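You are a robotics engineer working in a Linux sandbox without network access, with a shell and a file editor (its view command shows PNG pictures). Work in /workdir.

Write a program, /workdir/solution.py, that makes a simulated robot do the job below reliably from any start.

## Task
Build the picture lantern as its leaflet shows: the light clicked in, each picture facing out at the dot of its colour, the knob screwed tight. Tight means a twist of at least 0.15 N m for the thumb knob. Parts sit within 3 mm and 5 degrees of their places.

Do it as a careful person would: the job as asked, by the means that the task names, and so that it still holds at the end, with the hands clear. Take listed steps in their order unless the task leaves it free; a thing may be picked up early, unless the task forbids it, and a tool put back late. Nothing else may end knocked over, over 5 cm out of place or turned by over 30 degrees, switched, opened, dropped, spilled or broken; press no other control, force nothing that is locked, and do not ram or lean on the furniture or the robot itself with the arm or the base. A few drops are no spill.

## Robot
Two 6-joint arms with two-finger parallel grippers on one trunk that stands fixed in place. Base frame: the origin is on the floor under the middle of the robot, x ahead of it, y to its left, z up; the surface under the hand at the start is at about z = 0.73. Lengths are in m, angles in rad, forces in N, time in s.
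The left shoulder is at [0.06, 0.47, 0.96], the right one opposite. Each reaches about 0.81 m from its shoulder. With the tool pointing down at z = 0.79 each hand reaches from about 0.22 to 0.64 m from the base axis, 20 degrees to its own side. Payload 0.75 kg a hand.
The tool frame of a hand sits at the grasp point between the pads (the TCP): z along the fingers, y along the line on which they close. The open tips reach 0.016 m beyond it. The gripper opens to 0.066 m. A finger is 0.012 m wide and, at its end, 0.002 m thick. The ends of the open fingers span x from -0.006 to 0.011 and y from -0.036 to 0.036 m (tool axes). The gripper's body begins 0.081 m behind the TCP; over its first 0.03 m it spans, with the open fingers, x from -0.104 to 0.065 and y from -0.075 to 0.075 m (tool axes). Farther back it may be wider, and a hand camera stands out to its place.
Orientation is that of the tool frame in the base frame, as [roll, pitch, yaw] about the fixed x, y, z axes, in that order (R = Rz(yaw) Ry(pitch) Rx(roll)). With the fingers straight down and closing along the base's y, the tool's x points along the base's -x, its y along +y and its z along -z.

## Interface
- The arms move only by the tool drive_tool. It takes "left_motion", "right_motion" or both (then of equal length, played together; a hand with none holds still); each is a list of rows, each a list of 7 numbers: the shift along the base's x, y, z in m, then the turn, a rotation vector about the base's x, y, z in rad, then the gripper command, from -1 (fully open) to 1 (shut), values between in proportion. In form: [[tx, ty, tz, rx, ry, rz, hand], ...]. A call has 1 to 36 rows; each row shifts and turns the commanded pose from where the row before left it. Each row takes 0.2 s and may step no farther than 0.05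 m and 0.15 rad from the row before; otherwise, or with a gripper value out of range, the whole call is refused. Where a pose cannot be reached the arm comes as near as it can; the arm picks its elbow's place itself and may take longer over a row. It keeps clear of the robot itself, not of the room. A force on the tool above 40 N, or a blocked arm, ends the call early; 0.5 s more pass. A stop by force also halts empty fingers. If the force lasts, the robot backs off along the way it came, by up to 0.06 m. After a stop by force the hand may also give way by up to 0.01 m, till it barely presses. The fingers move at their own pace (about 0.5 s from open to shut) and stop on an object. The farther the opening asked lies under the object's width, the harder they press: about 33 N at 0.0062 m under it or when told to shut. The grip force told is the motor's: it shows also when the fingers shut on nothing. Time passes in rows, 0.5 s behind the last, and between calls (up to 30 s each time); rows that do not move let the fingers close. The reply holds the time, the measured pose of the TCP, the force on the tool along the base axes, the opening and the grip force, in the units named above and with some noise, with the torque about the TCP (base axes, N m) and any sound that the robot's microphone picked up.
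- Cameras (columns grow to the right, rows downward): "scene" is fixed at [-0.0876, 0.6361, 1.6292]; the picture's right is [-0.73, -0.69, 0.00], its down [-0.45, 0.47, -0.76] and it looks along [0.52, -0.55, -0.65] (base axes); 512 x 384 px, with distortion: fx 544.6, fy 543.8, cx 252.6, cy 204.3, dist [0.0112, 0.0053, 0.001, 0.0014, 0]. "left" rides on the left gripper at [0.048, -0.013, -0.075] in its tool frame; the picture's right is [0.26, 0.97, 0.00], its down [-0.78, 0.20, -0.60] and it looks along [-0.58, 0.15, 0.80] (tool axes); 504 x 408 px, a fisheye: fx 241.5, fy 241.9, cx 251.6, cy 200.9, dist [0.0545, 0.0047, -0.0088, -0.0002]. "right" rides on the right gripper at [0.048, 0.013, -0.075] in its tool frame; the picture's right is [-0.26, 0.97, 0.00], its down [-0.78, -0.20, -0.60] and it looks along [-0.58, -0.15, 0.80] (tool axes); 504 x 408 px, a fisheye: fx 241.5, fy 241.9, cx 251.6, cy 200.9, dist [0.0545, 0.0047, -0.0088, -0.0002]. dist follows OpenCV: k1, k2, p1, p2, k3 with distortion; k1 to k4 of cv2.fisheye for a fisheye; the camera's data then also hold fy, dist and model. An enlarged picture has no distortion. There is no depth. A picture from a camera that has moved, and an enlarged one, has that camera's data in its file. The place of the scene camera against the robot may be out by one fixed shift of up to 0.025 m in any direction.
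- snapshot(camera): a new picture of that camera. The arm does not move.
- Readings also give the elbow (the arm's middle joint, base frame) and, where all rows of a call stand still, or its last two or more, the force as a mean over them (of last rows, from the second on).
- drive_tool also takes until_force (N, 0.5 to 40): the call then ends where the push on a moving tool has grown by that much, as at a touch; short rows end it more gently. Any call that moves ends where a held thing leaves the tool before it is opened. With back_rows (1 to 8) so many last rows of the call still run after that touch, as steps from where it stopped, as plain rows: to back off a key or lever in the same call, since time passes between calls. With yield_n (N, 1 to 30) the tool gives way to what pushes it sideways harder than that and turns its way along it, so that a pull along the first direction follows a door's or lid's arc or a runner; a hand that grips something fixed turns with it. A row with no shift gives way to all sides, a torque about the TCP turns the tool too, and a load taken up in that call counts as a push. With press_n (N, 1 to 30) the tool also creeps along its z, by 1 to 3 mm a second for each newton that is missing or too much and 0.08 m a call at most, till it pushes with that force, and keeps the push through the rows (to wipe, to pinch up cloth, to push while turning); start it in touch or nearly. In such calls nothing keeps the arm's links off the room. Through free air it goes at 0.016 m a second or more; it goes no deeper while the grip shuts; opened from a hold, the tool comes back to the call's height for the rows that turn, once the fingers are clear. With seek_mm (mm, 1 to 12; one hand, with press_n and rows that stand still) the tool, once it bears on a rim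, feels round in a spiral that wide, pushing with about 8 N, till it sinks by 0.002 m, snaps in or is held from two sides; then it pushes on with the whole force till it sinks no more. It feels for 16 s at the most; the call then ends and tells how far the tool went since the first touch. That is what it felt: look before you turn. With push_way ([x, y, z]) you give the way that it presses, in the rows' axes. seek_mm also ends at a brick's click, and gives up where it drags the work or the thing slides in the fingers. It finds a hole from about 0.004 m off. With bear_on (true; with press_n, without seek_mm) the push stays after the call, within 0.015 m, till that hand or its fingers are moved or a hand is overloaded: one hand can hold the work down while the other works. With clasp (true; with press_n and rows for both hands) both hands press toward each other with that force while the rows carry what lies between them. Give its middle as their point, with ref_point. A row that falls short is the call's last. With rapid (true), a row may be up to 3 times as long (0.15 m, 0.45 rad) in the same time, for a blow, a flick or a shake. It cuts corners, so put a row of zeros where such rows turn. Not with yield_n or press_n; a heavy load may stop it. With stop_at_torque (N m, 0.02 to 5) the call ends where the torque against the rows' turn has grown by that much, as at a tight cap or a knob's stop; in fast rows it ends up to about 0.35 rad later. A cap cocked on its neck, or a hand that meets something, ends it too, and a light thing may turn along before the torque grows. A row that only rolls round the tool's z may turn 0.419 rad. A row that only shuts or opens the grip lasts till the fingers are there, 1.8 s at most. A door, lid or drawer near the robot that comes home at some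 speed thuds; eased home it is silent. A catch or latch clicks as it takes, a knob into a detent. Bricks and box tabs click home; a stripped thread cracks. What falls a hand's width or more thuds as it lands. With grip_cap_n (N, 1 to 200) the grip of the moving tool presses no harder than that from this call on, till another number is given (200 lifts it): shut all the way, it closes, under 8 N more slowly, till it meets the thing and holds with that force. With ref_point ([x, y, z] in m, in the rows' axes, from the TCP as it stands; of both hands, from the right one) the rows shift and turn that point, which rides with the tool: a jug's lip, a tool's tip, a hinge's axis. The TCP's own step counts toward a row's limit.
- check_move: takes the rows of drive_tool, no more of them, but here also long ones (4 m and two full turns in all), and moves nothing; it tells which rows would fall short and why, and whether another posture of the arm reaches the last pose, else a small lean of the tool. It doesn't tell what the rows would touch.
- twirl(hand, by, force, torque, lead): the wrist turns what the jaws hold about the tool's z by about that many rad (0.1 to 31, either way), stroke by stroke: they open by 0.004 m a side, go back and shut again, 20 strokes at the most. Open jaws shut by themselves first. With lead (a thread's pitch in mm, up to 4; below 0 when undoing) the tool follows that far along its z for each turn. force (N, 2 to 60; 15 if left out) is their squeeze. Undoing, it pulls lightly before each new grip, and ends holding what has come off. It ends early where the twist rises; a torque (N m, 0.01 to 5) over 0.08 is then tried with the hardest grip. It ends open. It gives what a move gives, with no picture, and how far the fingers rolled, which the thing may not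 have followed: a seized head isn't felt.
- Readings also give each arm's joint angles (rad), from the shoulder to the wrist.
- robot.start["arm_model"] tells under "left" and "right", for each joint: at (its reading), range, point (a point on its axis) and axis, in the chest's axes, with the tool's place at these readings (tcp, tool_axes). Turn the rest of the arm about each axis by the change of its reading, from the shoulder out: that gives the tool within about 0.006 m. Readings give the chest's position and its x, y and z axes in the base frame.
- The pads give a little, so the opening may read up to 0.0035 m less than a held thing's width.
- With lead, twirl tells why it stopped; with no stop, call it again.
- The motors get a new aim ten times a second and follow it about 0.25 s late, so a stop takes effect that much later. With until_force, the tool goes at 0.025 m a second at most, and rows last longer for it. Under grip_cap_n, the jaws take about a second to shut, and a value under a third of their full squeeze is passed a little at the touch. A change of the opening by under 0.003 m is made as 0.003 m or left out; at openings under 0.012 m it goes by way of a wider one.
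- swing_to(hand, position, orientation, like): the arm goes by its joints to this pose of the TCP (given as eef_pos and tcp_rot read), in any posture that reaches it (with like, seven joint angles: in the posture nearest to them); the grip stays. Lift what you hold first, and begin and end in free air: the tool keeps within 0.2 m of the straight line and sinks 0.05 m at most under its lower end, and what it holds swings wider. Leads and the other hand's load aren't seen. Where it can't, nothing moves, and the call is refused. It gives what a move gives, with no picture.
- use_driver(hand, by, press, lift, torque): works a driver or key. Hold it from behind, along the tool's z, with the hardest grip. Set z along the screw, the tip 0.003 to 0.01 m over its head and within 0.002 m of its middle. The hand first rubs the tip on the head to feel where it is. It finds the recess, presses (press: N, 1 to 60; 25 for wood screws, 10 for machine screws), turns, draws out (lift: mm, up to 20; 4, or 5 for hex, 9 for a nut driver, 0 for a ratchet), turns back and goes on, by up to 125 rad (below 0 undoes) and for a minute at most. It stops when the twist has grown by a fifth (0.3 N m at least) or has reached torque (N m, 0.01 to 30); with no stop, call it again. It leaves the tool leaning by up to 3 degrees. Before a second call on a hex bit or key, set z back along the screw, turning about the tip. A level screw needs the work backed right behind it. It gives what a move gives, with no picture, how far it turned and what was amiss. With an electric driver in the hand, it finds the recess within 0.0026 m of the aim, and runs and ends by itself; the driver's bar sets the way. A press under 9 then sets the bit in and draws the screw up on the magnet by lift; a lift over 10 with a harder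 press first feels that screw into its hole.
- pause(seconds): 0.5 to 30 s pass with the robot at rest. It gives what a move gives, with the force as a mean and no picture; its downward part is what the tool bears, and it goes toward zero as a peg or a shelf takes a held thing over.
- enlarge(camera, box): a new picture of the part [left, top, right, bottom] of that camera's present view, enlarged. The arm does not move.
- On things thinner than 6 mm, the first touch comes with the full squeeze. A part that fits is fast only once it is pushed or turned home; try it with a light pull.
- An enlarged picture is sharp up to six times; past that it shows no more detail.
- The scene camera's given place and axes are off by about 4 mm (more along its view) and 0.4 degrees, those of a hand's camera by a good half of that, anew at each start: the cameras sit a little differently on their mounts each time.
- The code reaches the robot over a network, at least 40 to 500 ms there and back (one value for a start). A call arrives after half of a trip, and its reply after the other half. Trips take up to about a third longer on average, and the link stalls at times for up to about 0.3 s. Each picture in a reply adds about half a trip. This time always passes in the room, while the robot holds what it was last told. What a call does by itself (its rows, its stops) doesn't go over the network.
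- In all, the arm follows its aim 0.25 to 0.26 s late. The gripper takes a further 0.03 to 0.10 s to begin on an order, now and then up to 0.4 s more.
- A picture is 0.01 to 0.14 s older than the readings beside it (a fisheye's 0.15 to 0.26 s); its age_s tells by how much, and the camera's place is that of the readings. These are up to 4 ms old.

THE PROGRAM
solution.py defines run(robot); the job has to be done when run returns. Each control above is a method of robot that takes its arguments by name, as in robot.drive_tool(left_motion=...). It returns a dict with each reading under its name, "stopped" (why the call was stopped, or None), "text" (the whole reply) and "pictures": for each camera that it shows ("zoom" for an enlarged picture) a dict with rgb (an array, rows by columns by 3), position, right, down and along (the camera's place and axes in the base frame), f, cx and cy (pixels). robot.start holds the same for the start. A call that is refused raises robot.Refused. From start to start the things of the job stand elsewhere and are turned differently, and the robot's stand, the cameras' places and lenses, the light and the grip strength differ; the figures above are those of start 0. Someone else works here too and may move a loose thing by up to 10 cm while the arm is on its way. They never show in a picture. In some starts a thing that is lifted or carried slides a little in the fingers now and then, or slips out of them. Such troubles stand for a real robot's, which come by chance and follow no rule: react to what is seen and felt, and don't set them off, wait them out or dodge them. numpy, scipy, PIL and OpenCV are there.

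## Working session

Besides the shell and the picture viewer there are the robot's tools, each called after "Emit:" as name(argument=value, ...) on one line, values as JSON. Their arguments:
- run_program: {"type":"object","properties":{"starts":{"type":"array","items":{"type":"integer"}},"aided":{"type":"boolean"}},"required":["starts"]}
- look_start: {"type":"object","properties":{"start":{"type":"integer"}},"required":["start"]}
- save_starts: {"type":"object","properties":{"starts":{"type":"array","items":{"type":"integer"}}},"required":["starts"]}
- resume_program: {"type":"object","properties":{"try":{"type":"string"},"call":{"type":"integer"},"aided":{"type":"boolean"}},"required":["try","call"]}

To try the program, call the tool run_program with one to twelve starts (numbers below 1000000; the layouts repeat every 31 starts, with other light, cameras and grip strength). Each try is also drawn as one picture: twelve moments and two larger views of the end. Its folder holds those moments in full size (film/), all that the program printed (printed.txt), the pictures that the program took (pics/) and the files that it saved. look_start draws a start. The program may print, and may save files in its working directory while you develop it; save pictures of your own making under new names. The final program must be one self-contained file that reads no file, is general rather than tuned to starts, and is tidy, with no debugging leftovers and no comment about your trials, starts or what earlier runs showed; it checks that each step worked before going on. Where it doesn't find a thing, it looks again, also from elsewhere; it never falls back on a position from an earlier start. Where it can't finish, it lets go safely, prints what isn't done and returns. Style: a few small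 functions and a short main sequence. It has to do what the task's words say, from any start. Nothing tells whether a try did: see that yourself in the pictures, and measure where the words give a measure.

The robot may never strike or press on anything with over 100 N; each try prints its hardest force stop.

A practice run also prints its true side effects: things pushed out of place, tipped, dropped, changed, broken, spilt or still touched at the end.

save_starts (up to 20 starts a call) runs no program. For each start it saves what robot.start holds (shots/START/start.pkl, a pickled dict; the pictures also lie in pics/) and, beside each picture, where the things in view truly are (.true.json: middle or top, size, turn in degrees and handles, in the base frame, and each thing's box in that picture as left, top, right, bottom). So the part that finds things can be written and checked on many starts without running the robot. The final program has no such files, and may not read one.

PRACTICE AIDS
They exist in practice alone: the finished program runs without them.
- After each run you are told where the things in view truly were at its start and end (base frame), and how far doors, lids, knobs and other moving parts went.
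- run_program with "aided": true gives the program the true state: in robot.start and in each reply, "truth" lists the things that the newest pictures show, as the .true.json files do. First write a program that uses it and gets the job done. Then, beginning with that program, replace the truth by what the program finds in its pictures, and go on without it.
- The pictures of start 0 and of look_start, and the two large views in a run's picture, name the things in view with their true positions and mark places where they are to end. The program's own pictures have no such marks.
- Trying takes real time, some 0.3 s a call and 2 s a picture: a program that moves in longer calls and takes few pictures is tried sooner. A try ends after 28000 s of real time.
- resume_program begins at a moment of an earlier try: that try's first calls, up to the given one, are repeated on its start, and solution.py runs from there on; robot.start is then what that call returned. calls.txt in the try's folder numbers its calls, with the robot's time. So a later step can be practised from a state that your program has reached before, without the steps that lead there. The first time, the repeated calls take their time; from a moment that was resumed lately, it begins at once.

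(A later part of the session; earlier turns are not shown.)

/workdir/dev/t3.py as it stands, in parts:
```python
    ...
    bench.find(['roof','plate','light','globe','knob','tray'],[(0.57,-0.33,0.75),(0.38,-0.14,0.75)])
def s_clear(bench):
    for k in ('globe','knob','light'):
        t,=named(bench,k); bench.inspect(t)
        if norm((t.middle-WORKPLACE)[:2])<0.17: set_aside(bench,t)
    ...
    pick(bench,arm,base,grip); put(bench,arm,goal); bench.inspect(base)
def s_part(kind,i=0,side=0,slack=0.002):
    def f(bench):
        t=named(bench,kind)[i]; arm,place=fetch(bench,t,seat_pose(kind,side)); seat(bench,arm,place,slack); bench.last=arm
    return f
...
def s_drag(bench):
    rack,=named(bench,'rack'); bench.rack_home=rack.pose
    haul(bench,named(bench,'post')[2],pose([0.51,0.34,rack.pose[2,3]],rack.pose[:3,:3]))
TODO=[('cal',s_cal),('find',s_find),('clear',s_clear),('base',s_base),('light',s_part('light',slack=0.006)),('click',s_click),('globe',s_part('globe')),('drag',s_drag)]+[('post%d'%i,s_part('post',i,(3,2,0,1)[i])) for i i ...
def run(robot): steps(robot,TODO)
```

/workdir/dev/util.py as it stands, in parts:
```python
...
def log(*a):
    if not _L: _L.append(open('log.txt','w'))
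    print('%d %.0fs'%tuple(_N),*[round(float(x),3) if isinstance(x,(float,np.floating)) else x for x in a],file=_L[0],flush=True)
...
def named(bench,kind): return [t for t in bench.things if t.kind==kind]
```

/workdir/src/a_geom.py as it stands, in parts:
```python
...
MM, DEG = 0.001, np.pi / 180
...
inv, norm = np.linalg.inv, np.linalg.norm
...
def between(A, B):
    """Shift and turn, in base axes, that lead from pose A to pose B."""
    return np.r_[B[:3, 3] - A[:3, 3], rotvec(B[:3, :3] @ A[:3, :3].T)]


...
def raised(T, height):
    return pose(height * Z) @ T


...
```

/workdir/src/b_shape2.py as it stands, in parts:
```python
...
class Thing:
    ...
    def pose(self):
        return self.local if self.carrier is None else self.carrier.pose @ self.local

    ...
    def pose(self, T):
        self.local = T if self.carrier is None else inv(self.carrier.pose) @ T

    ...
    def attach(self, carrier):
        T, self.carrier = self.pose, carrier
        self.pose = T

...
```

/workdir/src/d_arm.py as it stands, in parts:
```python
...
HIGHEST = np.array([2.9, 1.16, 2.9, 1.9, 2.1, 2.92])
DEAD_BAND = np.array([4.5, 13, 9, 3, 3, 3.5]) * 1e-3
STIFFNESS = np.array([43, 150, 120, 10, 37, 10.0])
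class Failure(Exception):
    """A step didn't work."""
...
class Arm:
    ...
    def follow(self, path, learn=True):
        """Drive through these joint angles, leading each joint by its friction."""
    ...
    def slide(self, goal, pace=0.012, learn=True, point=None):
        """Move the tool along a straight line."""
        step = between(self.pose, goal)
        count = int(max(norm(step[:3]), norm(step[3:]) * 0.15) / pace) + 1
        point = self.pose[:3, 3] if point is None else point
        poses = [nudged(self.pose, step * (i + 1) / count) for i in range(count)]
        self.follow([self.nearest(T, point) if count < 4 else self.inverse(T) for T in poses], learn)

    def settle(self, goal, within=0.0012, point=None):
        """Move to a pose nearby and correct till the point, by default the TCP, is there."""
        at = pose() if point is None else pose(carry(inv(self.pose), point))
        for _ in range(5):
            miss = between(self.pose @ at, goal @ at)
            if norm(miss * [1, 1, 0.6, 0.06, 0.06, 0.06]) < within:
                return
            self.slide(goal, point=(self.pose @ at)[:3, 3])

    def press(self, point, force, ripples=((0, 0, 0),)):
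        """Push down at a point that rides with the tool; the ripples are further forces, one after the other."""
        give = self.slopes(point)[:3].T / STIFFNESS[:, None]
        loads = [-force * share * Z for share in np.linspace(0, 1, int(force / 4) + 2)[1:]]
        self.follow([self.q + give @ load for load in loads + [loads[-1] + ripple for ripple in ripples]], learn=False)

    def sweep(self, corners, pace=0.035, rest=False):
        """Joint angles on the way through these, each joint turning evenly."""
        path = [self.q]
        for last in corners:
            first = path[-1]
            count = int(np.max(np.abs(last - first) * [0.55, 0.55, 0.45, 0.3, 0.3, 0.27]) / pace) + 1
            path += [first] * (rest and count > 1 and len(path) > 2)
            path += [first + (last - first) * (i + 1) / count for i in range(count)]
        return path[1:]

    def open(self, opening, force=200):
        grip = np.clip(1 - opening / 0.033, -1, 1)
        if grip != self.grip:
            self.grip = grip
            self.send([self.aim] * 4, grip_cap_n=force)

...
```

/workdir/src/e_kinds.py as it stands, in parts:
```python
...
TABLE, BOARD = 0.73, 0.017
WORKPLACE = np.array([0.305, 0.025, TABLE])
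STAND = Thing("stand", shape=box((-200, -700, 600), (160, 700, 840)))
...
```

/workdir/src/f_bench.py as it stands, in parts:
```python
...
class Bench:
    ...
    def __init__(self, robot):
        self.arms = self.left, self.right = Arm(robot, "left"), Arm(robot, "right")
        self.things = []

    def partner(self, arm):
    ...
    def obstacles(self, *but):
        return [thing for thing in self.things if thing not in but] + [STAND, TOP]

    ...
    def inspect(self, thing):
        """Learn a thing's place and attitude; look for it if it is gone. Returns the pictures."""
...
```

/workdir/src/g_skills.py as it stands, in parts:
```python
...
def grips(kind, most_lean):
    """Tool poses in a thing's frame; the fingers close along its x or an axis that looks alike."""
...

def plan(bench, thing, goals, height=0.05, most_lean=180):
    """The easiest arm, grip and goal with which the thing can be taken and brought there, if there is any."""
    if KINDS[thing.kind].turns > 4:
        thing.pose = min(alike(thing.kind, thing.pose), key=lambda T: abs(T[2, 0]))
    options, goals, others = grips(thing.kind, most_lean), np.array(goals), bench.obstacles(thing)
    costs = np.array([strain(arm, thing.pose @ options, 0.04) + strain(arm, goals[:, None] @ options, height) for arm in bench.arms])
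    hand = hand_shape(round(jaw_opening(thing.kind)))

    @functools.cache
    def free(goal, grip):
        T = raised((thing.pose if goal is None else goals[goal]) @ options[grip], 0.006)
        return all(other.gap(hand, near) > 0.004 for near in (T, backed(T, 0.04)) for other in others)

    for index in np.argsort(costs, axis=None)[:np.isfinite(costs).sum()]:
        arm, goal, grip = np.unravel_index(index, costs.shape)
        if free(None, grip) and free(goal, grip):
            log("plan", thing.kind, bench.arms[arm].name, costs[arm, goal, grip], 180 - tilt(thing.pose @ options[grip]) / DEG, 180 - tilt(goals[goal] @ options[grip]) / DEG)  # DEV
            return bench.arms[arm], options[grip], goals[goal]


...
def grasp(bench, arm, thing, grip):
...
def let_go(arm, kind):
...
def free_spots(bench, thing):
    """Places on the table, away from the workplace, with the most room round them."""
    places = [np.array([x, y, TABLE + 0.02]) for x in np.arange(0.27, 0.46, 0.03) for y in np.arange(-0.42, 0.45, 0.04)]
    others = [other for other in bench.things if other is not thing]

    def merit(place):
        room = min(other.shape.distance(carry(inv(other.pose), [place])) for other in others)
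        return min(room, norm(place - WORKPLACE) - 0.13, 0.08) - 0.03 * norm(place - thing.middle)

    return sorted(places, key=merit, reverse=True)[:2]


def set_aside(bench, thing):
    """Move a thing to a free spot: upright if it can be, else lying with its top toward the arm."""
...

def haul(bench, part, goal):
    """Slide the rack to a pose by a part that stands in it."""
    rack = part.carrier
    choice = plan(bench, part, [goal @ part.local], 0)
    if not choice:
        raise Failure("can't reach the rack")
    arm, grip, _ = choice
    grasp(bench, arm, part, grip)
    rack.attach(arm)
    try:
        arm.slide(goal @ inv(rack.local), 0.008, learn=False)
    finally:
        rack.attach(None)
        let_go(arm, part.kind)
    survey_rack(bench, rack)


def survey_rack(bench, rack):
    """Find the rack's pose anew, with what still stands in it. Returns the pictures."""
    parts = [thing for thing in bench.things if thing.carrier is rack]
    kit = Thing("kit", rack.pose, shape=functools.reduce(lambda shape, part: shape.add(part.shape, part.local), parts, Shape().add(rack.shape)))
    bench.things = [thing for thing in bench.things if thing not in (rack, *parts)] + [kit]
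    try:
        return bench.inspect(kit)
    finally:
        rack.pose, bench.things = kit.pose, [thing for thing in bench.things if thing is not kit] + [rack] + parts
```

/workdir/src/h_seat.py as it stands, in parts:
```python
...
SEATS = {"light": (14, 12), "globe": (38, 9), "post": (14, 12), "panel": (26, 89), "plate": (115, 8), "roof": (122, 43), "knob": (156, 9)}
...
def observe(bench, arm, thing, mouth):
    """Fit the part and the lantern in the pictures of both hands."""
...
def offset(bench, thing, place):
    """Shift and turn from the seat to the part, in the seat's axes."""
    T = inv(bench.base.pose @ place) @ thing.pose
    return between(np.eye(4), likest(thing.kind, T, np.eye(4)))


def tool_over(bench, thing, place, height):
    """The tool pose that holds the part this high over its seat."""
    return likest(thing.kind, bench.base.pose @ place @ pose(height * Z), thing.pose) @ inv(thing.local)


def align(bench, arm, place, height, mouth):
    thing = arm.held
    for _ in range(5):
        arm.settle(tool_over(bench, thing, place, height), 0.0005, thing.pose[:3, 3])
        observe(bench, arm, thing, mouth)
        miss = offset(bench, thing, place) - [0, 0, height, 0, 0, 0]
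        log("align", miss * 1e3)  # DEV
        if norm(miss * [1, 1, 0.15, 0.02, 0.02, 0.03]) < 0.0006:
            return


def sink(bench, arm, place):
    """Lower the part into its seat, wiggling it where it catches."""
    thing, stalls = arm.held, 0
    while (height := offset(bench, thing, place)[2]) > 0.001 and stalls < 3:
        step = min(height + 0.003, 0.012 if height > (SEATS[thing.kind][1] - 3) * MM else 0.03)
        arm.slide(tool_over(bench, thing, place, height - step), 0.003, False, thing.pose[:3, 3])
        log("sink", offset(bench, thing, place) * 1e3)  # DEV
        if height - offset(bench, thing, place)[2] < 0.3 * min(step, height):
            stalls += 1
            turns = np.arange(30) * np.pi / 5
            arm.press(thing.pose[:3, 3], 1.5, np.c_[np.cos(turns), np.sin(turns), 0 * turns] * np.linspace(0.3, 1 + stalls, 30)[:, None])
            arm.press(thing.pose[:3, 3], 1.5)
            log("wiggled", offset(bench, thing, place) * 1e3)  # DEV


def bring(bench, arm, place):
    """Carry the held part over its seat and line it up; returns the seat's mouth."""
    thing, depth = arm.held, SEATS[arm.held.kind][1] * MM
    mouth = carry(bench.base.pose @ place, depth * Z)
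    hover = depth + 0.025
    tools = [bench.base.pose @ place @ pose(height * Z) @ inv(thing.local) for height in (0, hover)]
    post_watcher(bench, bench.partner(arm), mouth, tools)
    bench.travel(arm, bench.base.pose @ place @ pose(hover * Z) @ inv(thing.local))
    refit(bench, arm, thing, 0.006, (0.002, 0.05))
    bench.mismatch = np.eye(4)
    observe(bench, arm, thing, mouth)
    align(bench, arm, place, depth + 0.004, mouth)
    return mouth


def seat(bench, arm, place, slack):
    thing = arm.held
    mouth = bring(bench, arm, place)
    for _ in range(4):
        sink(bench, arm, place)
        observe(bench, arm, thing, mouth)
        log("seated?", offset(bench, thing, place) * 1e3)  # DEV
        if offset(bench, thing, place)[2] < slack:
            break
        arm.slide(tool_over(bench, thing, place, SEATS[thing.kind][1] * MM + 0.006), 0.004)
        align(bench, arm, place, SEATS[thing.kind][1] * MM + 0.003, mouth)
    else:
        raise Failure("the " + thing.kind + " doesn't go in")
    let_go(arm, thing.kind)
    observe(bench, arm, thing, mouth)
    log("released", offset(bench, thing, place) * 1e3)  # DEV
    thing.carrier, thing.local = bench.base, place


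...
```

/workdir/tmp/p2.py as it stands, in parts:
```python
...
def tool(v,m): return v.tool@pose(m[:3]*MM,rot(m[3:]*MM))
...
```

```bash
cd /workdir && python3 - <<'E'
s=open('src/d_arm.py').read()
a=s.index('    def press('); b=s.index('    def sweep(')
s=s[:a]+'''    def press(self, point, force):
        """Push down at a point that rides with the tool."""
        load = -force * self.slopes(point)[2] / STIFFNESS
        self.follow([self.q + share * load for share in np.linspace(0, 1, int(force / 4) + 2)[1:]], learn=False)

    def rub(self, point, centre, radius, force=2.5):
        """Push down lightly while the wrist leads the point in a spiral round the centre."""
        slopes, shares = self.slopes(point), np.r_[0, np.linspace(0, 1, 33), 0]
        steer = np.r_[np.zeros((3, 2)), inv(slopes[[0, 1, 5], 3:])[:, :2]]
        spiral = (centre - point)[:2] + radius * shares[:, None] * np.c_[np.cos(8 * np.pi * shares), np.sin(8 * np.pi * shares)]
        self.follow(self.q - force * slopes[2] / STIFFNESS + spiral @ steer.T, learn=False)

'''+s[b:]
s=s.replace('DEAD_BAND = np.array([4.5, 13, 9, 3, 3, 3.5]) * 1e-3','DEAD_BAND = np.array([4.5, 13, 8, 2, 1.5, 3]) * 1e-3')
s=s.replace('''        for _ in range(5):
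            miss = between(self.pose @ at''','''        for _ in range(4):
            miss = between(self.pose @ at''')
open('src/d_arm.py','w').write(s)

s=open('src/e_kinds.py').read()
s=s.replace('np.array([0.305, 0.025, TABLE])','np.array([0.29, 0.005, TABLE])')
open('src/e_kinds.py','w').write(s)

s=open('src/f_bench.py').read()
s=s.replace('''        self.things = []
''','''        self.things, self.base, self.reserved = [], None, [WORKPLACE]
''')
open('src/f_bench.py','w').write(s)

s=open('src/g_skills.py').read()
s=s.replace('def plan(bench, thing, goals, height=0.05, most_lean=180):','def plan(bench, thing, goals, height=0.05, most_lean=180, via=()):')
s=s.replace('''    options, goals, others = grips(thing.kind, most_lean), np.array(goals), bench.obstacles(thing)
''','''    options, goals, others = grips(thing.kind, most_lean), np.array(goals), bench.obstacles(thing)
    stations = [*goals, *via, thing.pose]
''')
s=s.replace('''    def free(goal, grip):
        T = raised((thing.pose if goal is None else goals[goal]) @ options[grip], 0.006)
''','''    def free(station, grip):
        T = raised(stations[station] @ options[grip], 0.006)
''')
s=s.replace('if free(None, grip) and free(goal, grip):','if all(free(station, grip) for station in (*range(len(goals), len(stations)), goal)):')
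s=s.replace('''for x in np.arange(0.27, 0.46, 0.03) for y in np.arange(-0.42, 0.45, 0.04)]''','''for x in np.arange(0.27, 0.46, 0.03) for y in np.arange(-0.42, 0.45, 0.04) if y < 0 or x < 0.32]''')
s=s.replace('norm(place - WORKPLACE) - 0.13, 0.08)','norm((place - bench.reserved)[:, :2], axis=1).min() - 0.12, 0.08)')
a=s.index('def haul('); b=s.index('def survey_rack')
s=s[:a]+'''def haul(bench, body, part, stops):
    """Slide a body over the table through these poses, gripping a part of it."""
    local = inv(body.pose) @ part.pose
    choice = plan(bench, part, [stops[-1] @ local], 0, via=[T @ local for T in stops[:-1]])
    if not choice:
        raise Failure("can't get hold of the " + body.kind)
    arm, grip, _ = choice
    grasp(bench, arm, part, grip)
    body.attach(arm)
    try:
        for T in stops:
            arm.slide(T @ inv(body.local), 0.008, learn=False)
        log("hauled", between(T, body.pose) * 1e3)  # DEV
    finally:
        body.attach(None)
        let_go(arm, part.kind)


def fetch_base(bench):
    """Slide the base to where both arms reach it from above, clearing the way first."""
    base = bench.base
    start = base.pose[:3, 3]
    corner, end = np.array([min(start[0], 0.38), *start[1:]]), np.array([*WORKPLACE[:2], start[2]])
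    bench.reserved = np.r_[np.linspace(start, corner, 4), [end]]
    for thing in [thing for thing in bench.things if thing.kind in ("globe", "knob", "light")]:
        distances = norm((thing.middle - bench.reserved)[:, :2], axis=1)
        if distances.min() < 0.14 or distances[-1] < 0.17:
            bench.inspect(thing)
            set_aside(bench, thing)
    haul(bench, base, base, [pose(point, base.pose[:3, :3]) for point in bench.reserved[1:]])
    bench.reserved = [WORKPLACE]
    bench.inspect(base)


'''+s[b:]
open('src/g_skills.py','w').write(s)

s=open('src/h_seat.py').read()
a=s.index('def align('); b=s.index('def bring')
s=s[:a]+'''def align(bench, arm, place, height, mouth):
    thing = arm.held
    for _ in range(3):
        arm.settle(tool_over(bench, thing, place, height), 0.001, thing.pose[:3, 3])
        before = offset(bench, thing, place)
        observe(bench, arm, thing, mouth)
        log("align", offset(bench, thing, place) * 1e3)  # DEV
        if norm((offset(bench, thing, place) - before) * [1, 1, 0.5, 0.02, 0.02, 0.03]) < 0.001:
            return


def sink(bench, arm, place, slack):
    """Lower the part into its seat, rubbing it about where it catches."""
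    thing, stalls = arm.held, 0
    while (height := offset(bench, thing, place)[2]) > slack and stalls < 3:
        aim = max(-0.003, height - (0.008 if height > (SEATS[thing.kind][1] - 3) * MM else 0.025))
        arm.slide(tool_over(bench, thing, place, aim), 0.003, False, thing.pose[:3, 3])
        log("sink", offset(bench, thing, place) * 1e3)  # DEV
        if offset(bench, thing, place)[2] > max(aim + 0.003, slack):
            stalls += 1
            arm.rub(thing.pose[:3, 3], (bench.base.pose @ place)[:3, 3], (1 + 1.5 * stalls) * MM)
            log("rubbed", offset(bench, thing, place) * 1e3)  # DEV


'''+s[b:]
s=s.replace('sink(bench, arm, place)\n        observe','sink(bench, arm, place, slack - 0.001)\n        observe')
open('src/h_seat.py','w').write(s)

s=open('dev/t3.py').read()
a=s.index('def s_clear'); b=s.index('def s_part')
s=s[:a]+s[b:]
s=s.replace("('clear',s_clear),('base',s_base)","('base',fetch_base)").replace("slack=0.006","slack=0.008")
s=s.replace("haul(bench,named(bench,'post')[2],pose([0.51,0.34,rack.pose[2,3]],rack.pose[:3,:3]))","haul(bench,rack,named(bench,'post')[2],[pose([0.51,0.34,rack.pose[2,3]],rack.pose[:3,:3])]); survey_rack(bench,rack)")
open('dev/t3.py','w').write(s)
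E
python3 tools/build.py dev/t3.py; python3 tools/mock.py $(seq 0 19) | paste - - | cut -c1-120 | grep -v done
```

```text
start 13: FAILED in globe Failure("can't get a good grip on the globe")	   calls 192 pics 71 t 408 cpu 3
start 15: FAILED in base Failure("can't get hold of the base")	   calls 44 pics 19 t 92 cpu 0
start 17: FAILED in base Failure("can't get hold of the base")	   calls 30 pics 17 t 67 cpu 0
```

```bash
cd /workdir && ls && wc -l src/*.py dev/*.py tools/* && cat src/a_geom.py src/d_arm.py
```

```text
dev
pics
runs
shots
solution.py
src
start0
tmp
tools
   72 src/a_geom.py
   83 src/b_shape.py
  110 src/b_shape2.py
  174 src/c_view.py
  206 src/d_arm.py
  101 src/e_kinds.py
  174 src/f_bench.py
  175 src/g_skills.py
  156 src/h_seat.py
   35 dev/collect.py
   73 dev/k0.py
   12 dev/t1.py
   30 dev/t2.py
   22 dev/t3.py
   21 dev/t4.py
   75 dev/util.py
    8 tools/build.py
    3 tools/lg.sh
   67 tools/meas.py
   47 tools/mock.py
   11 tools/mont.py
    8 tools/mv.py
    7 tools/t1.py
   11 tools/t2.py
 1681 total
"""Builds the picture lantern with two arms, guided by shape fits in the hand cameras."""
import collections
import functools
import itertools

import cv2
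import numpy as np
from scipy.optimize import least_squares
from scipy.spatial import ConvexHull
from scipy.spatial.transform import Rotation

# ---------------------------------------------------------------- geometry

MM, DEG = 0.001, np.pi / 180
X, Y, Z = np.eye(3)
inv, norm = np.linalg.inv, np.linalg.norm


def rot(vector):
    return Rotation.from_rotvec(np.array(vector, float)).as_matrix()


def rotvec(R):
    return Rotation.from_matrix(R).as_rotvec()


def pose(position=(0, 0, 0), R=np.eye(3)):
    T = np.eye(4)
    T[:3, :3], T[:3, 3] = R, position
    return T


def turned(vector):
    return pose(R=rot(vector))


def carry(T, points):
    return np.asarray(points, float) @ T[:3, :3].T + T[:3, 3]


def between(A, B):
    """Shift and turn, in base axes, that lead from pose A to pose B."""
    return np.r_[B[:3, 3] - A[:3, 3], rotvec(B[:3, :3] @ A[:3, :3].T)]


def nudged(T, step):
    return pose(T[:3, 3] + step[:3], rot(step[3:]) @ T[:3, :3])


def raised(T, height):
    return pose(height * Z) @ T


def backed(T, length):
    return T @ pose(-length * Z)


def unit(v):
    return v / np.maximum(norm(v, axis=-1, keepdims=True), 1e-12)


def bearing(v):
    return np.arctan2(v[1], v[0])


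def wrapped(angle):
    return (angle + np.pi) % (2 * np.pi) - np.pi


def tilt(T):
    return np.arccos(np.clip(T[..., 2, 2], -1, 1))


# ---------------------------------------------------------------- arms

UPPER, BEND, FORE, TOOL = 0.3059, 0.1974, 0.300, 0.1997
LOWEST = np.array([-2.9, -1.7, 0.45, -1.9, 0.25, -2.92])
HIGHEST = np.array([2.9, 1.16, 2.9, 1.9, 2.1, 2.92])
DEAD_BAND = np.array([4.5, 13, 8, 2, 1.5, 3]) * 1e-3
STIFFNESS = np.array([43, 150, 120, 10, 37, 10.0])


class Failure(Exception):
    """A step didn't work."""


def pointing(heading, lean=0.0):
    """Tool axes: fingers down, tipped by lean toward the heading, camera behind."""
    return rot(heading * Z) @ rot((np.pi - lean) * Y)


def spin(axis, angle):
    angle = np.asarray(angle)
    return Rotation.from_rotvec(angle.reshape(-1, 1) * axis).as_matrix().reshape(*angle.shape, 3, 3)


class Arm:
    """Kinematics, calibration and friction-aware motion of one arm."""

    def __init__(self, robot, name):
        self.robot, self.name, start = robot, name, robot.start
        self.shoulder = np.add(start["arm_model"][name]["point"][1], start["chest position"])
        self.errors, self.grip, self.held = np.zeros(10), -1.0, None
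        self.note(start)
        self.lens = View(start["pictures"][name])
        self.mount = self.told_mount = inv(self.read) @ self.lens.pose
        self.aim = pose(self.read[:3, 3] + 0.008 * Z, pointing(0))
        self.droop, self.way = self.q - self.inverse(self.aim), np.zeros(6)
        self.home = pose([0.29, 0.85 * self.shoulder[1], 1.0], pointing(0))
        table = np.array([[x, y, 0.73] for x in np.arange(0.24, 0.42, 0.02) for y in np.arange(-0.45, 0.5, 0.02)])
        self.register(self.tagged(self.lens))
        colours = self.lens.sample(self.lens.project(table)[None])[0, self.lens.shows(table)]
        grey = np.median(colours, 0) if len(colours) > 20 else np.ones(3)
        self.grey = 164 * (grey / grey[1]).clip(0.88, 1.12)

    @property
    def hand(self):
        return Thing("hand", self.pose, shape=hand_shape(round(self.width / MM)))

    def forward(self, q):
        pitch = q[1] + q[2]
        wrist = UPPER * spin(Y, q[1] + BEND)[:, 2] + FORE * spin(Y, pitch)[:, 2]
        R = spin(Z, q[0]) @ Rotation.from_euler("YZY", [pitch, q[3], q[4]]).as_matrix() @ spin(Z, q[5])
        return pose(self.shoulder + spin(Z, q[0]) @ wrist + TOOL * R[:, 2], R)

    def inverse(self, T):
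        """Joint angles for one or many poses; a pose too far away gives the stretched arm."""
        wrist = T[..., :3, 3] - TOOL * T[..., :3, 2] - self.shoulder
        reach = norm(wrist, axis=-1)
        elbow = np.arccos(np.clip((reach ** 2 - UPPER ** 2 - FORE ** 2) / (2 * UPPER * FORE), -1, 1))
        upper = np.arccos(wrist[..., 2] / reach) - np.arctan2(FORE * np.sin(elbow), UPPER + FORE * np.cos(elbow))
        waist = np.arctan2(wrist[..., 1], wrist[..., 0])
        M = spin(Y, -upper - elbow) @ spin(Z, -waist) @ T[..., :3, :3]
        return np.stack([waist, upper - BEND, elbow + BEND, np.arctan2(M[..., 1, 2], M[..., 0, 2]),
                         np.arccos(M[..., 2, 2].clip(-1, 1)), np.arctan2(M[..., 2, 1], -M[..., 2, 0])], -1)

    def ease(self, T):
        """How far the joints stay from their limits at these poses; below zero they are out of reach."""
        q = self.inverse(np.asarray(T))
        return np.minimum(q - LOWEST, HIGHEST - q).min(-1)

    def correction(self, q, errors):
        """From the pose that is read to the true one: joint offsets and sag under the arm's weight."""
        T = self.forward(q)
        levers = [(self.forward(q + 1e-4 * e)[2, 3] - T[2, 3]) / 1e-4 for e in np.eye(6)[1:5]]
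        levers[2:] = np.tanh(np.array(levers[2:]) / 0.06)
        return self.forward(q + errors[:6] + np.r_[0, errors[6:] * levers, 0]) @ inv(T)

    def note(self, reply):
        self.reply, self.width = reply, reply[self.name + "_width"]
        self.angles = np.delete(reply[self.name + "_joint angles"], 2) * ([-1, 1, 1, -1, 1, -1] if self.name == "left" else 1)
        self.stand(pose(reply[self.name + "_eef_pos"], Rotation.from_euler("xyz", reply[self.name + "_tcp_rot"]).as_matrix()))

    def stand(self, read):
        self.read, self.pose = read, self.correction(self.angles, self.errors) @ read
        self.q = self.inverse(self.pose)

    def renew(self):
        """Take a new calibration into account."""
        before = self.q
        self.stand(self.read)
        self.droop += self.q - before

    def send(self, aims, **options):
        rows = []
        for aim in aims:
            step = between(self.aim, aim)
            count = int(max(norm(step[:3]) / 0.048, norm(step[3:]) / 0.145)) + 1
            rows += [[*(step / count).tolist(), float(self.grip)]] * count
            self.aim = aim
        for first in range(0, len(rows), 36):
            self.note(self.robot.drive_tool(**{self.name + "_motion": rows[first:first + 36]}, **options))
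            note_move(self)  # DEV
            if self.reply["stopped"]:
                self.resume()
                raise Failure(self.reply["stopped"])

    def resume(self):
        """After a stop the robot holds the tool where it is."""
        self.aim, self.way = self.forward(self.q - self.droop), np.zeros(6)

    def slopes(self, point):
        """How a point that rides with the tool shifts and turns with each joint."""
        at = pose(carry(inv(self.pose), point))
        return np.array([between(self.pose @ at, self.forward(self.q + 1e-5 * e) @ at) for e in np.eye(6)]).T / 1e-5

    def follow(self, path, learn=True):
        """Drive through these joint angles, leading each joint by its friction."""
        aims, anchor = [], self.q
        for q in path:
            moves = np.abs(q - anchor) > 0.002
            self.way, anchor = np.where(moves, np.sign(q - anchor), self.way), np.where(moves, q, anchor)
            aims.append(self.forward(q - self.droop + DEAD_BAND * self.way))
        self.send(aims + aims[-1:])
        if learn:
            self.droop += (self.q - path[-1]).clip(-0.06, 0.06)

    def nearest(self, goal, point):
        """Joint angles for a pose; sticky joints that barely have to turn rest, and the wrist places the point."""
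        change = self.inverse(goal) - self.q
        free = np.abs(change) > [0.003, 0.003, 0.005, 0, 0, 0]
        slopes = self.slopes(point) * np.array([1, 1, 0.3, 0.04, 0.04, 0.1])[:, None]
        return self.q + free * change + np.linalg.lstsq(slopes * free, slopes @ (change * ~free), rcond=1e-4)[0]

    def slide(self, goal, pace=0.012, learn=True, point=None):
        """Move the tool along a straight line."""
        step = between(self.pose, goal)
        count = int(max(norm(step[:3]), norm(step[3:]) * 0.15) / pace) + 1
        point = self.pose[:3, 3] if point is None else point
        poses = [nudged(self.pose, step * (i + 1) / count) for i in range(count)]
        self.follow([self.nearest(T, point) if count < 4 else self.inverse(T) for T in poses], learn)

    def settle(self, goal, within=0.0012, point=None):
        """Move to a pose nearby and correct till the point, by default the TCP, is there."""
        at = pose() if point is None else pose(carry(inv(self.pose), point))
        for _ in range(4):
            miss = between(self.pose @ at, goal @ at)
            if norm(miss * [1, 1, 0.6, 0.06, 0.06, 0.06]) < within:
                return
            self.slide(goal, point=(self.pose @ at)[:3, 3])

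    def press(self, point, force):
        """Push down at a point that rides with the tool."""
        load = -force * self.slopes(point)[2] / STIFFNESS
        self.follow([self.q + share * load for share in np.linspace(0, 1, int(force / 4) + 2)[1:]], learn=False)

    def rub(self, point, centre, radius, force=2.5):
        """Push down lightly while the wrist leads the point in a spiral round the centre."""
        slopes, shares = self.slopes(point), np.r_[0, np.linspace(0, 1, 33), 0]
        steer = np.r_[np.zeros((3, 2)), inv(slopes[[0, 1, 5], 3:])[:, :2]]
        spiral = (centre - point)[:2] + radius * shares[:, None] * np.c_[np.cos(8 * np.pi * shares), np.sin(8 * np.pi * shares)]
        self.follow(self.q - force * slopes[2] / STIFFNESS + spiral @ steer.T, learn=False)

    def sweep(self, corners, pace=0.035, rest=False):
        """Joint angles on the way through these, each joint turning evenly."""
        path = [self.q]
        for last in corners:
            first = path[-1]
            count = int(np.max(np.abs(last - first) * [0.55, 0.55, 0.45, 0.3, 0.3, 0.27]) / pace) + 1
            path += [first] * (rest and count > 1 and len(path) > 2)
            path += [first + (last - first) * (i + 1) / count for i in range(count)]
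        return path[1:]

    def open(self, opening, force=200):
        grip = np.clip(1 - opening / 0.033, -1, 1)
        if grip != self.grip:
            self.grip = grip
            self.send([self.aim] * 4, grip_cap_n=force)

    def picture(self, points=None):
        """What the hand camera sees, enlarged on these points if they are given."""
        self.lens.pose, frame = self.pose @ self.mount, None
        if points is not None:
            pixels = self.lens.project(points).clip(0, self.lens.size)
            half = max(np.ptp(pixels, axis=0).max() / 2 + 8, 45)
            middle = ((pixels.min(0) + pixels.max(0)) / 2).clip(half, self.lens.size - half)
            frame = np.r_[middle - half, middle + half].astype(int).tolist() if half < 135 else None
        reply = self.robot.enlarge(camera=self.name, box=frame) if frame else self.robot.snapshot(camera=self.name)
        view = self.register(self.tagged(View(reply["pictures"]["zoom" if frame else self.name])))
        note_picture(self, view)  # DEV
        self.stand(view.read)
        return view

    def tagged(self, view):
        view.arm, view.read, view.angles, view.width = self, view.pose @ inv(self.told_mount), self.angles, self.width
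        return view

    def register(self, view):
        """Give a view the pose that follows from the calibration."""
        tool = self.correction(view.angles, self.errors) @ view.read
        view.pose, view.blockers = tool @ self.mount, [Thing("fingers", tool, shape=hand_shape(round(view.width / MM), True))]
        return view

    def facing(self, target, distance, heading, lean, roll=0.0):
        """The tool pose from which the camera has the target just clear of the fingertips."""
        sight = unit(np.array([-0.24, -4 * self.mount[1, 3], 1]))
        R = pointing(heading, lean) @ rot(roll * sight)
        return pose(target - R @ (distance * sight + self.mount[:3, 3]), R)
```

```bash
cd /workdir && cat src/e_kinds.py src/f_bench.py
```

```text
# ---------------------------------------------------------------- what is known of the parts

TABLE, BOARD = 0.73, 0.017
WORKPLACE = np.array([0.29, 0.005, TABLE])
STAND = Thing("stand", shape=box((-200, -700, 600), (160, 700, 840)))
TOP = Thing("table", shape=box((190, -900, 600), (900, 900, 730)))
LEAFLET = Thing("leaflet", shape=Shape(20).solid(square((100, 400), 730, (800, 0)), square((40, 400), 1010, (860, 0))))
IN_RACK = ([("post", pose(np.array([-70, y, 5]) * MM)) for y in (-90, -30, 30, 90)]
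           + [("panel", pose(np.array([x, y, 5]) * MM, rot(np.pi * Z))) for x in (0, 72.5) for y in (-60, 60)])
SHAPES["kit"] = functools.reduce(lambda kit, part: kit.add(SHAPES[part[0]], part[1]), IN_RACK, Shape().add(SHAPES["rack"]))

# how many turns about z look alike; the tilts it may rest in; where it is gripped, its width there, the greatest lean of the grip
Kind = collections.namedtuple("Kind", "turns tilts point width lean", defaults=(None,) * 3)
KINDS = {
    "kit": Kind(1, (0,)), "rack": Kind(2, (0,)), "tray": Kind(2, (0,)),
    "base": Kind(4, (0,), (48.7, 0, 21.5), 52.6, 50), "post": Kind(4, (0, 90), (0, 0, 68), 18, 120),
    "panel": Kind(2, (0,), (0, 0, 76), 3, 40), "plate": Kind(4, (0, 10), (0, 0, 14.5), 24, 40),
    "roof": Kind(4, (0, 10), (0, 0, 28.5), 32, 40), "light": Kind(360, (0, 90, 180), (0, 0, 19.5), 44, 180),
    "globe": Kind(360, (0, 40, 90, 180), (0, 0, 21), 39, 180), "knob": Kind(360, (0, 45, 90, 180), (0, 0, 7.5), 27, 180),
}

# size of a patch (mm), and its least and greatest redness, yellowness and brightness
PAINTS = {
    "base": (130, (0.15, 0.26, -0.4), (0.7, 0.9, 1)), "tray": (200, (0.08, 0.13, -0.6), (0.3, 0.4, 0.4)),
    "kit": (150, (-9, -0.25, -1.5), (-0.35, 0.25, 0.1)), "post": (25, (-9, -0.25, -1.5), (-0.35, 0.25, 0.1)),
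    "plate": (100, (-0.1, -0.1, 0.2), (0.14, 0.28, 1)), "roof": (100, (-9, -0.25, -0.3), (-0.25, 0.25, 1)),
    "light": (44, (-0.3, -0.3, -9), (0.3, 0.3, -0.45)), "globe": (38, (-0.1, -0.05, 0.1), (0.14, 0.3, 1)),
    "knob": (26, (-0.1, 0.42, -2), (0.8, 9, 1)),
}
HUES = {"orange": (0.6, 0.8), "green": (-0.65, 0.75), "purple": (0.5, -0.85), "blue": (-0.75, -0.65)}


def alike(kind, T, most=360):
    """All poses that look like this one."""
    count = min(KINDS[kind].turns, most)
    turns = np.tile(np.eye(4), (count, 1, 1))
    turns[:, :3, :3] = spin(Z, np.arange(count) * 2 * np.pi / count)
    return T @ turns


def likest(kind, T, reference):
    poses = alike(kind, T)
    return poses[np.einsum("nij,ij->n", poses[:, :3, :3], reference[:3, :3]).argmax()]


def resting(kind, spot, angle, heading, spun=0.0, level=TABLE):
    """The pose of a thing with its middle over a spot, tipped by an angle toward a heading."""
    shape, R = SHAPES[kind], rot(heading * Z) @ rot(angle * Y) @ rot((spun - heading * (angle < 1)) * Z)
    return pose([*(spot[:2] - (R @ shape.middle)[:2]), level - (shape.corners @ R[2]).min()], R)


def attitudes(kind, spot):
    """The poses in which a thing may be found at a spot."""
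    turns, poses = KINDS[kind].turns, []
    for angle in KINDS[kind].tilts:
        headings = [0] if angle % 180 == 0 else range(0, 360, 90 if angle < 20 else 10 if kind == "post" else 24)
        spins = range(0, 360 // turns, 9) if angle < 20 else [0]
        poses += [resting(kind, spot, *np.radians([angle, heading, spun])) for heading in headings for spun in spins]
    return poses


def tints(view, points):
    """Redness, yellowness and brightness where these points show."""
    r, g, b = np.moveaxis(np.log((view.sample(view.project(points)) + 4) / view.arm.grey), -1, 0)
    return np.stack([r - g, g - b, g], -1)


def painted(view, kind, points):
    shades = tints(view, points)
    return ((shades > PAINTS[kind][1]) & (shades < PAINTS[kind][2])).all(-1)


def spots(view, kind, others):
    """Places on the table where the picture has a patch of this kind's colour and size."""
    step, height = 0.004, TABLE + SHAPES[kind].middle[2] + BOARD / 2
    grid = np.stack(np.meshgrid(np.arange(0.2, 0.65 + SHAPES[kind].radius, step), np.arange(-0.62, 0.62, step), [height]), -1)[:, :, 0]
    mask = painted(view, kind, grid) & (norm(grid - view.pose[:3, 3], axis=2) < 0.5)
    mask[mask] = view.shows(grid[mask], others)
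    size = round(PAINTS[kind][0] * MM / step)
    inner, outer = (cv2.blur(mask.astype(np.float32), (n, n)) for n in (size, 2 * size))
    score, found = inner - 0.8 * outer, []
    while len(found) < 3 and score.max() > 0.07:
        found.append(grid.reshape(-1, 3)[score.argmax()])
        score[norm(grid - found[-1], axis=2) < PAINTS[kind][0] * MM] = 0
    return found


def paint_share(view, thing, others):
    """How much of the thing shows its kind's colour."""
    points = outline(view, thing, others)[0]
    if len(points) < 10:
        return 0.0
    return painted(view, thing.kind, carry(thing.pose, 0.8 * points + 0.2 * thing.shape.middle)[None]).mean()


def colour_names(shades):
    """The four colours, matched to four measured tints."""
    hues = unit(np.array(shades)[:, :2])
    return max(itertools.permutations(HUES), key=lambda names: sum(hue @ HUES[name] for hue, name in zip(hues, names)))


# ---------------------------------------------------------------- the bench: finding things and getting about

GOOD = 0.72


class Bench:
    """The two arms and all things that have been found."""

    def __init__(self, robot):
        self.arms = self.left, self.right = Arm(robot, "left"), Arm(robot, "right")
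        self.things, self.base, self.reserved = [], None, [WORKPLACE]

    def partner(self, arm):
        return self.right if arm is self.left else self.left

    def nearer(self, point):
        return sorted(self.arms, key=lambda arm: norm(point - arm.shoulder))

    def obstacles(self, *but):
        return [thing for thing in self.things if thing not in but] + [STAND, TOP]

    def gaps(self, arm, T, obstacles):
        bodies = [(arm.hand.shape, T)] + ([(arm.held.shape, T @ arm.held.local)] if arm.held else [])
        return np.array([min(thing.gap(*body) for body in bodies) for thing in obstacles])

    def route(self, arm, goal):
        """Joint angles of the corners of the lowest free way to the goal, if there is one."""
        obstacles = self.obstacles(arm.held) + [LEAFLET, self.partner(arm).hand]
        need = np.minimum(0.022, np.minimum(self.gaps(arm, arm.pose, obstacles), self.gaps(arm, goal, obstacles)) - 0.004)
        for home, height in itertools.product(([], [arm.home]), (0, 0.86, 0.92, 0.98, 1.04, 1.1)):
            first, last = (raised(T, max(0, height - T[2, 3])) for T in (arm.pose, goal))
            corners = [arm.inverse(T).clip(LOWEST, HIGHEST) for T in (first, *home, last, goal)]
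            if all((self.gaps(arm, arm.forward(q), obstacles) >= need).all() for q in arm.sweep(corners, 0.025)):
                return corners

    def travel(self, arm, goal):
        """Go round everything to the goal; the other hand makes way if it has to."""
        other = self.partner(arm)
        corners = self.gaps(arm, goal, [other.hand])[0] > 0.02 and self.route(arm, goal)
        if not corners and goal is not arm.home:
            self.travel(other, other.home)
            corners = self.route(arm, goal)
        if not corners:
            log("NO ROUTE")  # DEV
            corners = [arm.inverse(T).clip(LOWEST, HIGHEST) for T in (raised(arm.pose, 0.1), arm.home, raised(goal, 0.1), goal)]
        path = arm.sweep(corners, rest=True)
        if len(path) > 9:
            arm.follow(path[:-3])
            path = path[-3:]
        arm.follow(path)
        note_travel(arm, goal)  # DEV

    def viewpoints(self, arm, target, distances, headings=(0, 0.5, -0.5, 1, -1), leans=(0.3, 0.1, 0.5, 0.7), rolls=(0,)):
        """Poses from which the hand camera has a clear view of the target."""
        ahead, others = bearing(target - arm.shoulder), self.obstacles(arm.held) + [LEAFLET]
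        for distance, heading, lean, roll in itertools.product(distances, headings, leans, rolls):
            T = arm.facing(target, distance, ahead + heading, lean, roll)
            if arm.ease(T) > 0.08 and self.gaps(arm, T, others).min() > 0.04:
                yield T

    def spot(self, arm, view, kind):
        """The thing of this kind in a wide picture, checked in an enlarged one."""
        for place in spots(view, kind, self.things):
            reach = SHAPES[kind].radius
            close = arm.picture(place + circle(1.2 * reach / MM + 20, 0) * MM)
            trials = locate([close], Thing(kind), attitudes(kind, place), 0.02 + 0.45 * reach, others=self.things, keep=6)
            for trial in trials:
                whole, paint = exposure(close, trial, self.things), paint_share(view, trial, self.things)
                note_fit("spot", [close], [trial], self.things, whole, paint, trial is trials[0])  # DEV
                if trial.quality > GOOD + 0.1 * (reach < 0.04) and whole > 0.6 and paint > 0.05 and abs(trial.corners[:, 2].min() - 0.74) < 0.04:
                    return trial

    def find(self, kinds, first=()):
        """Look over the table, from more and more places, till one thing of each kind is found."""
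        found = {}
        sweep = [(x, y, 0.75) for x, y in ((0.57, 0.28), (0.57, 0.03), (0.57, -0.33), (0.38, -0.14), (0.36, 0.2), (0.36, -0.4))]
        for heading, target in itertools.product((0, 0.7, -0.7), np.array([*first, *sweep])):
            arm = self.nearer(target)[0]
            towards = heading - 0.6 * bearing(target - arm.shoulder)
            for T in itertools.islice(self.viewpoints(arm, target, (0.33, 0.4), (towards, heading, 0)), 1):
                arm.open(0.066)
                self.travel(arm, T)
                view = arm.picture()
                for kind in kinds:
                    if kind not in found and (thing := self.spot(arm, view, kind)):
                        found[kind] = thing
                        self.things.append(thing)
            if len(found) == len(kinds):
                return [found[kind] for kind in kinds]
        raise Failure("can't find the " + ", ".join(kind for kind in kinds if kind not in found))

    def views(self, thing):
        """Pictures of a thing from two sides, in which it shows well."""
        arm, middle, views = self.nearer(thing.middle)[0], thing.middle, []
        distances = 0.17 + thing.shape.radius * 1.3 + np.array([0, 0.06, 0.12])
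        arm.open(0.066)
        for side, leans in ((1, (0.6, 0.4, 0.2)), (-1, (0.3, 0.5, 0.1, 0.7))):
            for T in self.viewpoints(arm, middle, distances, side * np.array([0.7, 0.4, 1.1, 0.1]), leans):
                if not any(other.hides((T @ arm.mount)[:3, 3], middle[None] + 0.01 * Z)[0] for other in self.things if other is not thing):
                    self.travel(arm, T)
                    views.append(arm.picture(middle + circle(thing.shape.radius / MM + 22, 0) * MM))
                    break
        return views

    def inspect(self, thing):
        """Learn a thing's place and attitude; look for it if it is gone. Returns the pictures."""
        for _ in range(3):
            views, guesses = self.views(thing), [thing.pose] + attitudes(thing.kind, thing.middle)
            for best in locate(views, thing, guesses, 0.025, (0.02, 0.2), self.things, 12)[:1] if views else ():
                note_fit("inspect", views, [best], [t for t in self.things if t is not thing])  # DEV
                if best.quality > GOOD - 0.05:
                    thing.pose = likest(thing.kind, best.pose, thing.pose)
                    return views
            self.things.remove(thing)
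            try:
                thing.carrier, thing.pose = None, self.find([thing.kind], [thing.middle * [1, 1, 0] + 0.75 * Z])[0].pose
                self.things.pop()
            finally:
                self.things.append(thing)
        raise Failure("can't make out how the " + thing.kind + " lies")


def fit_mount(arm):
    """Find where the camera truly sits on the hand, from the pads at two openings."""
    shifts = []
    for opening in (0.04, 0.066):
        arm.open(opening)
        pads = pad_shape(arm.width)
        view = arm.picture(carry(arm.pose, pads.corners * [1, 1, 0.6]))
        tool, view.blockers = view.pose @ inv(arm.mount), []
        trials = [Thing("pads", tool @ pose(np.array(shift) * 0.002), shape=pads) for shift in itertools.product((1, -1), repeat=3)]
        for trial in trials:
            fit([view], [trial], {trial: (0.004, 0.002)}, (24, 12, 6, 3))
        best = max(trials, key=lambda trial: trial.quality)
        shifts.append((inv(best.pose) @ tool)[:3, 3] * (best.quality > 0.5))
        note_fit("pads", [view], [best], (), shifts[-1] * 1e3)  # DEV
    arm.mount = pose(np.mean(shifts, 0)) @ arm.mount


def spread_out(arm, poses, count):
    """Those of the poses that differ most in their joint angles, in an order for a short trip."""
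    angles, chosen = arm.inverse(np.array(poses)) * [1, 1.5, 1.5, 1, 1, 0.6], [0]
    while len(chosen) < min(count, len(poses)):
        chosen.append(norm(angles[:, None] - angles[chosen], axis=2).min(1).argmax())
    return [poses[i] for i in sorted(chosen, key=lambda i: angles[i, 5])]


def calibrate(bench, base):
    """Learn the errors of both arms' joints from views of the base."""
    sights = []
    for arm in bench.arms:
        poses = list(bench.viewpoints(arm, base.middle, (0.28, 0.38), leans=(0.45, 0.2, 0.75), rolls=(0, 1.3, -1.3)))
        for T in spread_out(arm, poses, 7):
            bench.travel(arm, T)
            view = arm.picture(base.middle + circle(130, 0) * MM)
            guesses = [base.pose @ turned(angle * Z) for angle in (0, 0.07, -0.07)]
            sights += [(view, inv(view.pose) @ trial.pose) for trial in locate([view], base, guesses, 0.045)[:1] if trial.quality > 0.75]

    def misfit(x):
        place = nudged(level, x[20:])
        bench.left.errors, bench.right.errors = x[:10], x[10:20]
        misses = [between(place, view.arm.register(view).pose @ seen) / np.repeat([0.001, 0.004], 2 * [3]) for view, seen in sights]
        return np.r_[np.concatenate(misses), x / np.r_[np.tile(np.repeat([0.012, 0.04, 0.02], (3, 3, 4)), 2), 1, 1, 5e-4, 1e-3, 1e-3, 1]]

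    level = resting("base", base.middle, 0, 0, bearing(base.pose[:3, 0]))
    solution = least_squares(misfit, np.zeros(26), x_scale=0.01, loss="soft_l1").x
    misses = misfit(solution)[:-26].reshape(-1, 6)
    log("calibration", len(sights), solution * 1e3, misses.std(0))  # DEV
    base.pose = nudged(level, solution[20:])
    for arm in bench.arms:
        arm.renew()
    return all(sum(view.arm is arm and np.abs(miss).max() < 3 for (view, _), miss in zip(sights, misses)) > 4 for arm in bench.arms)
```

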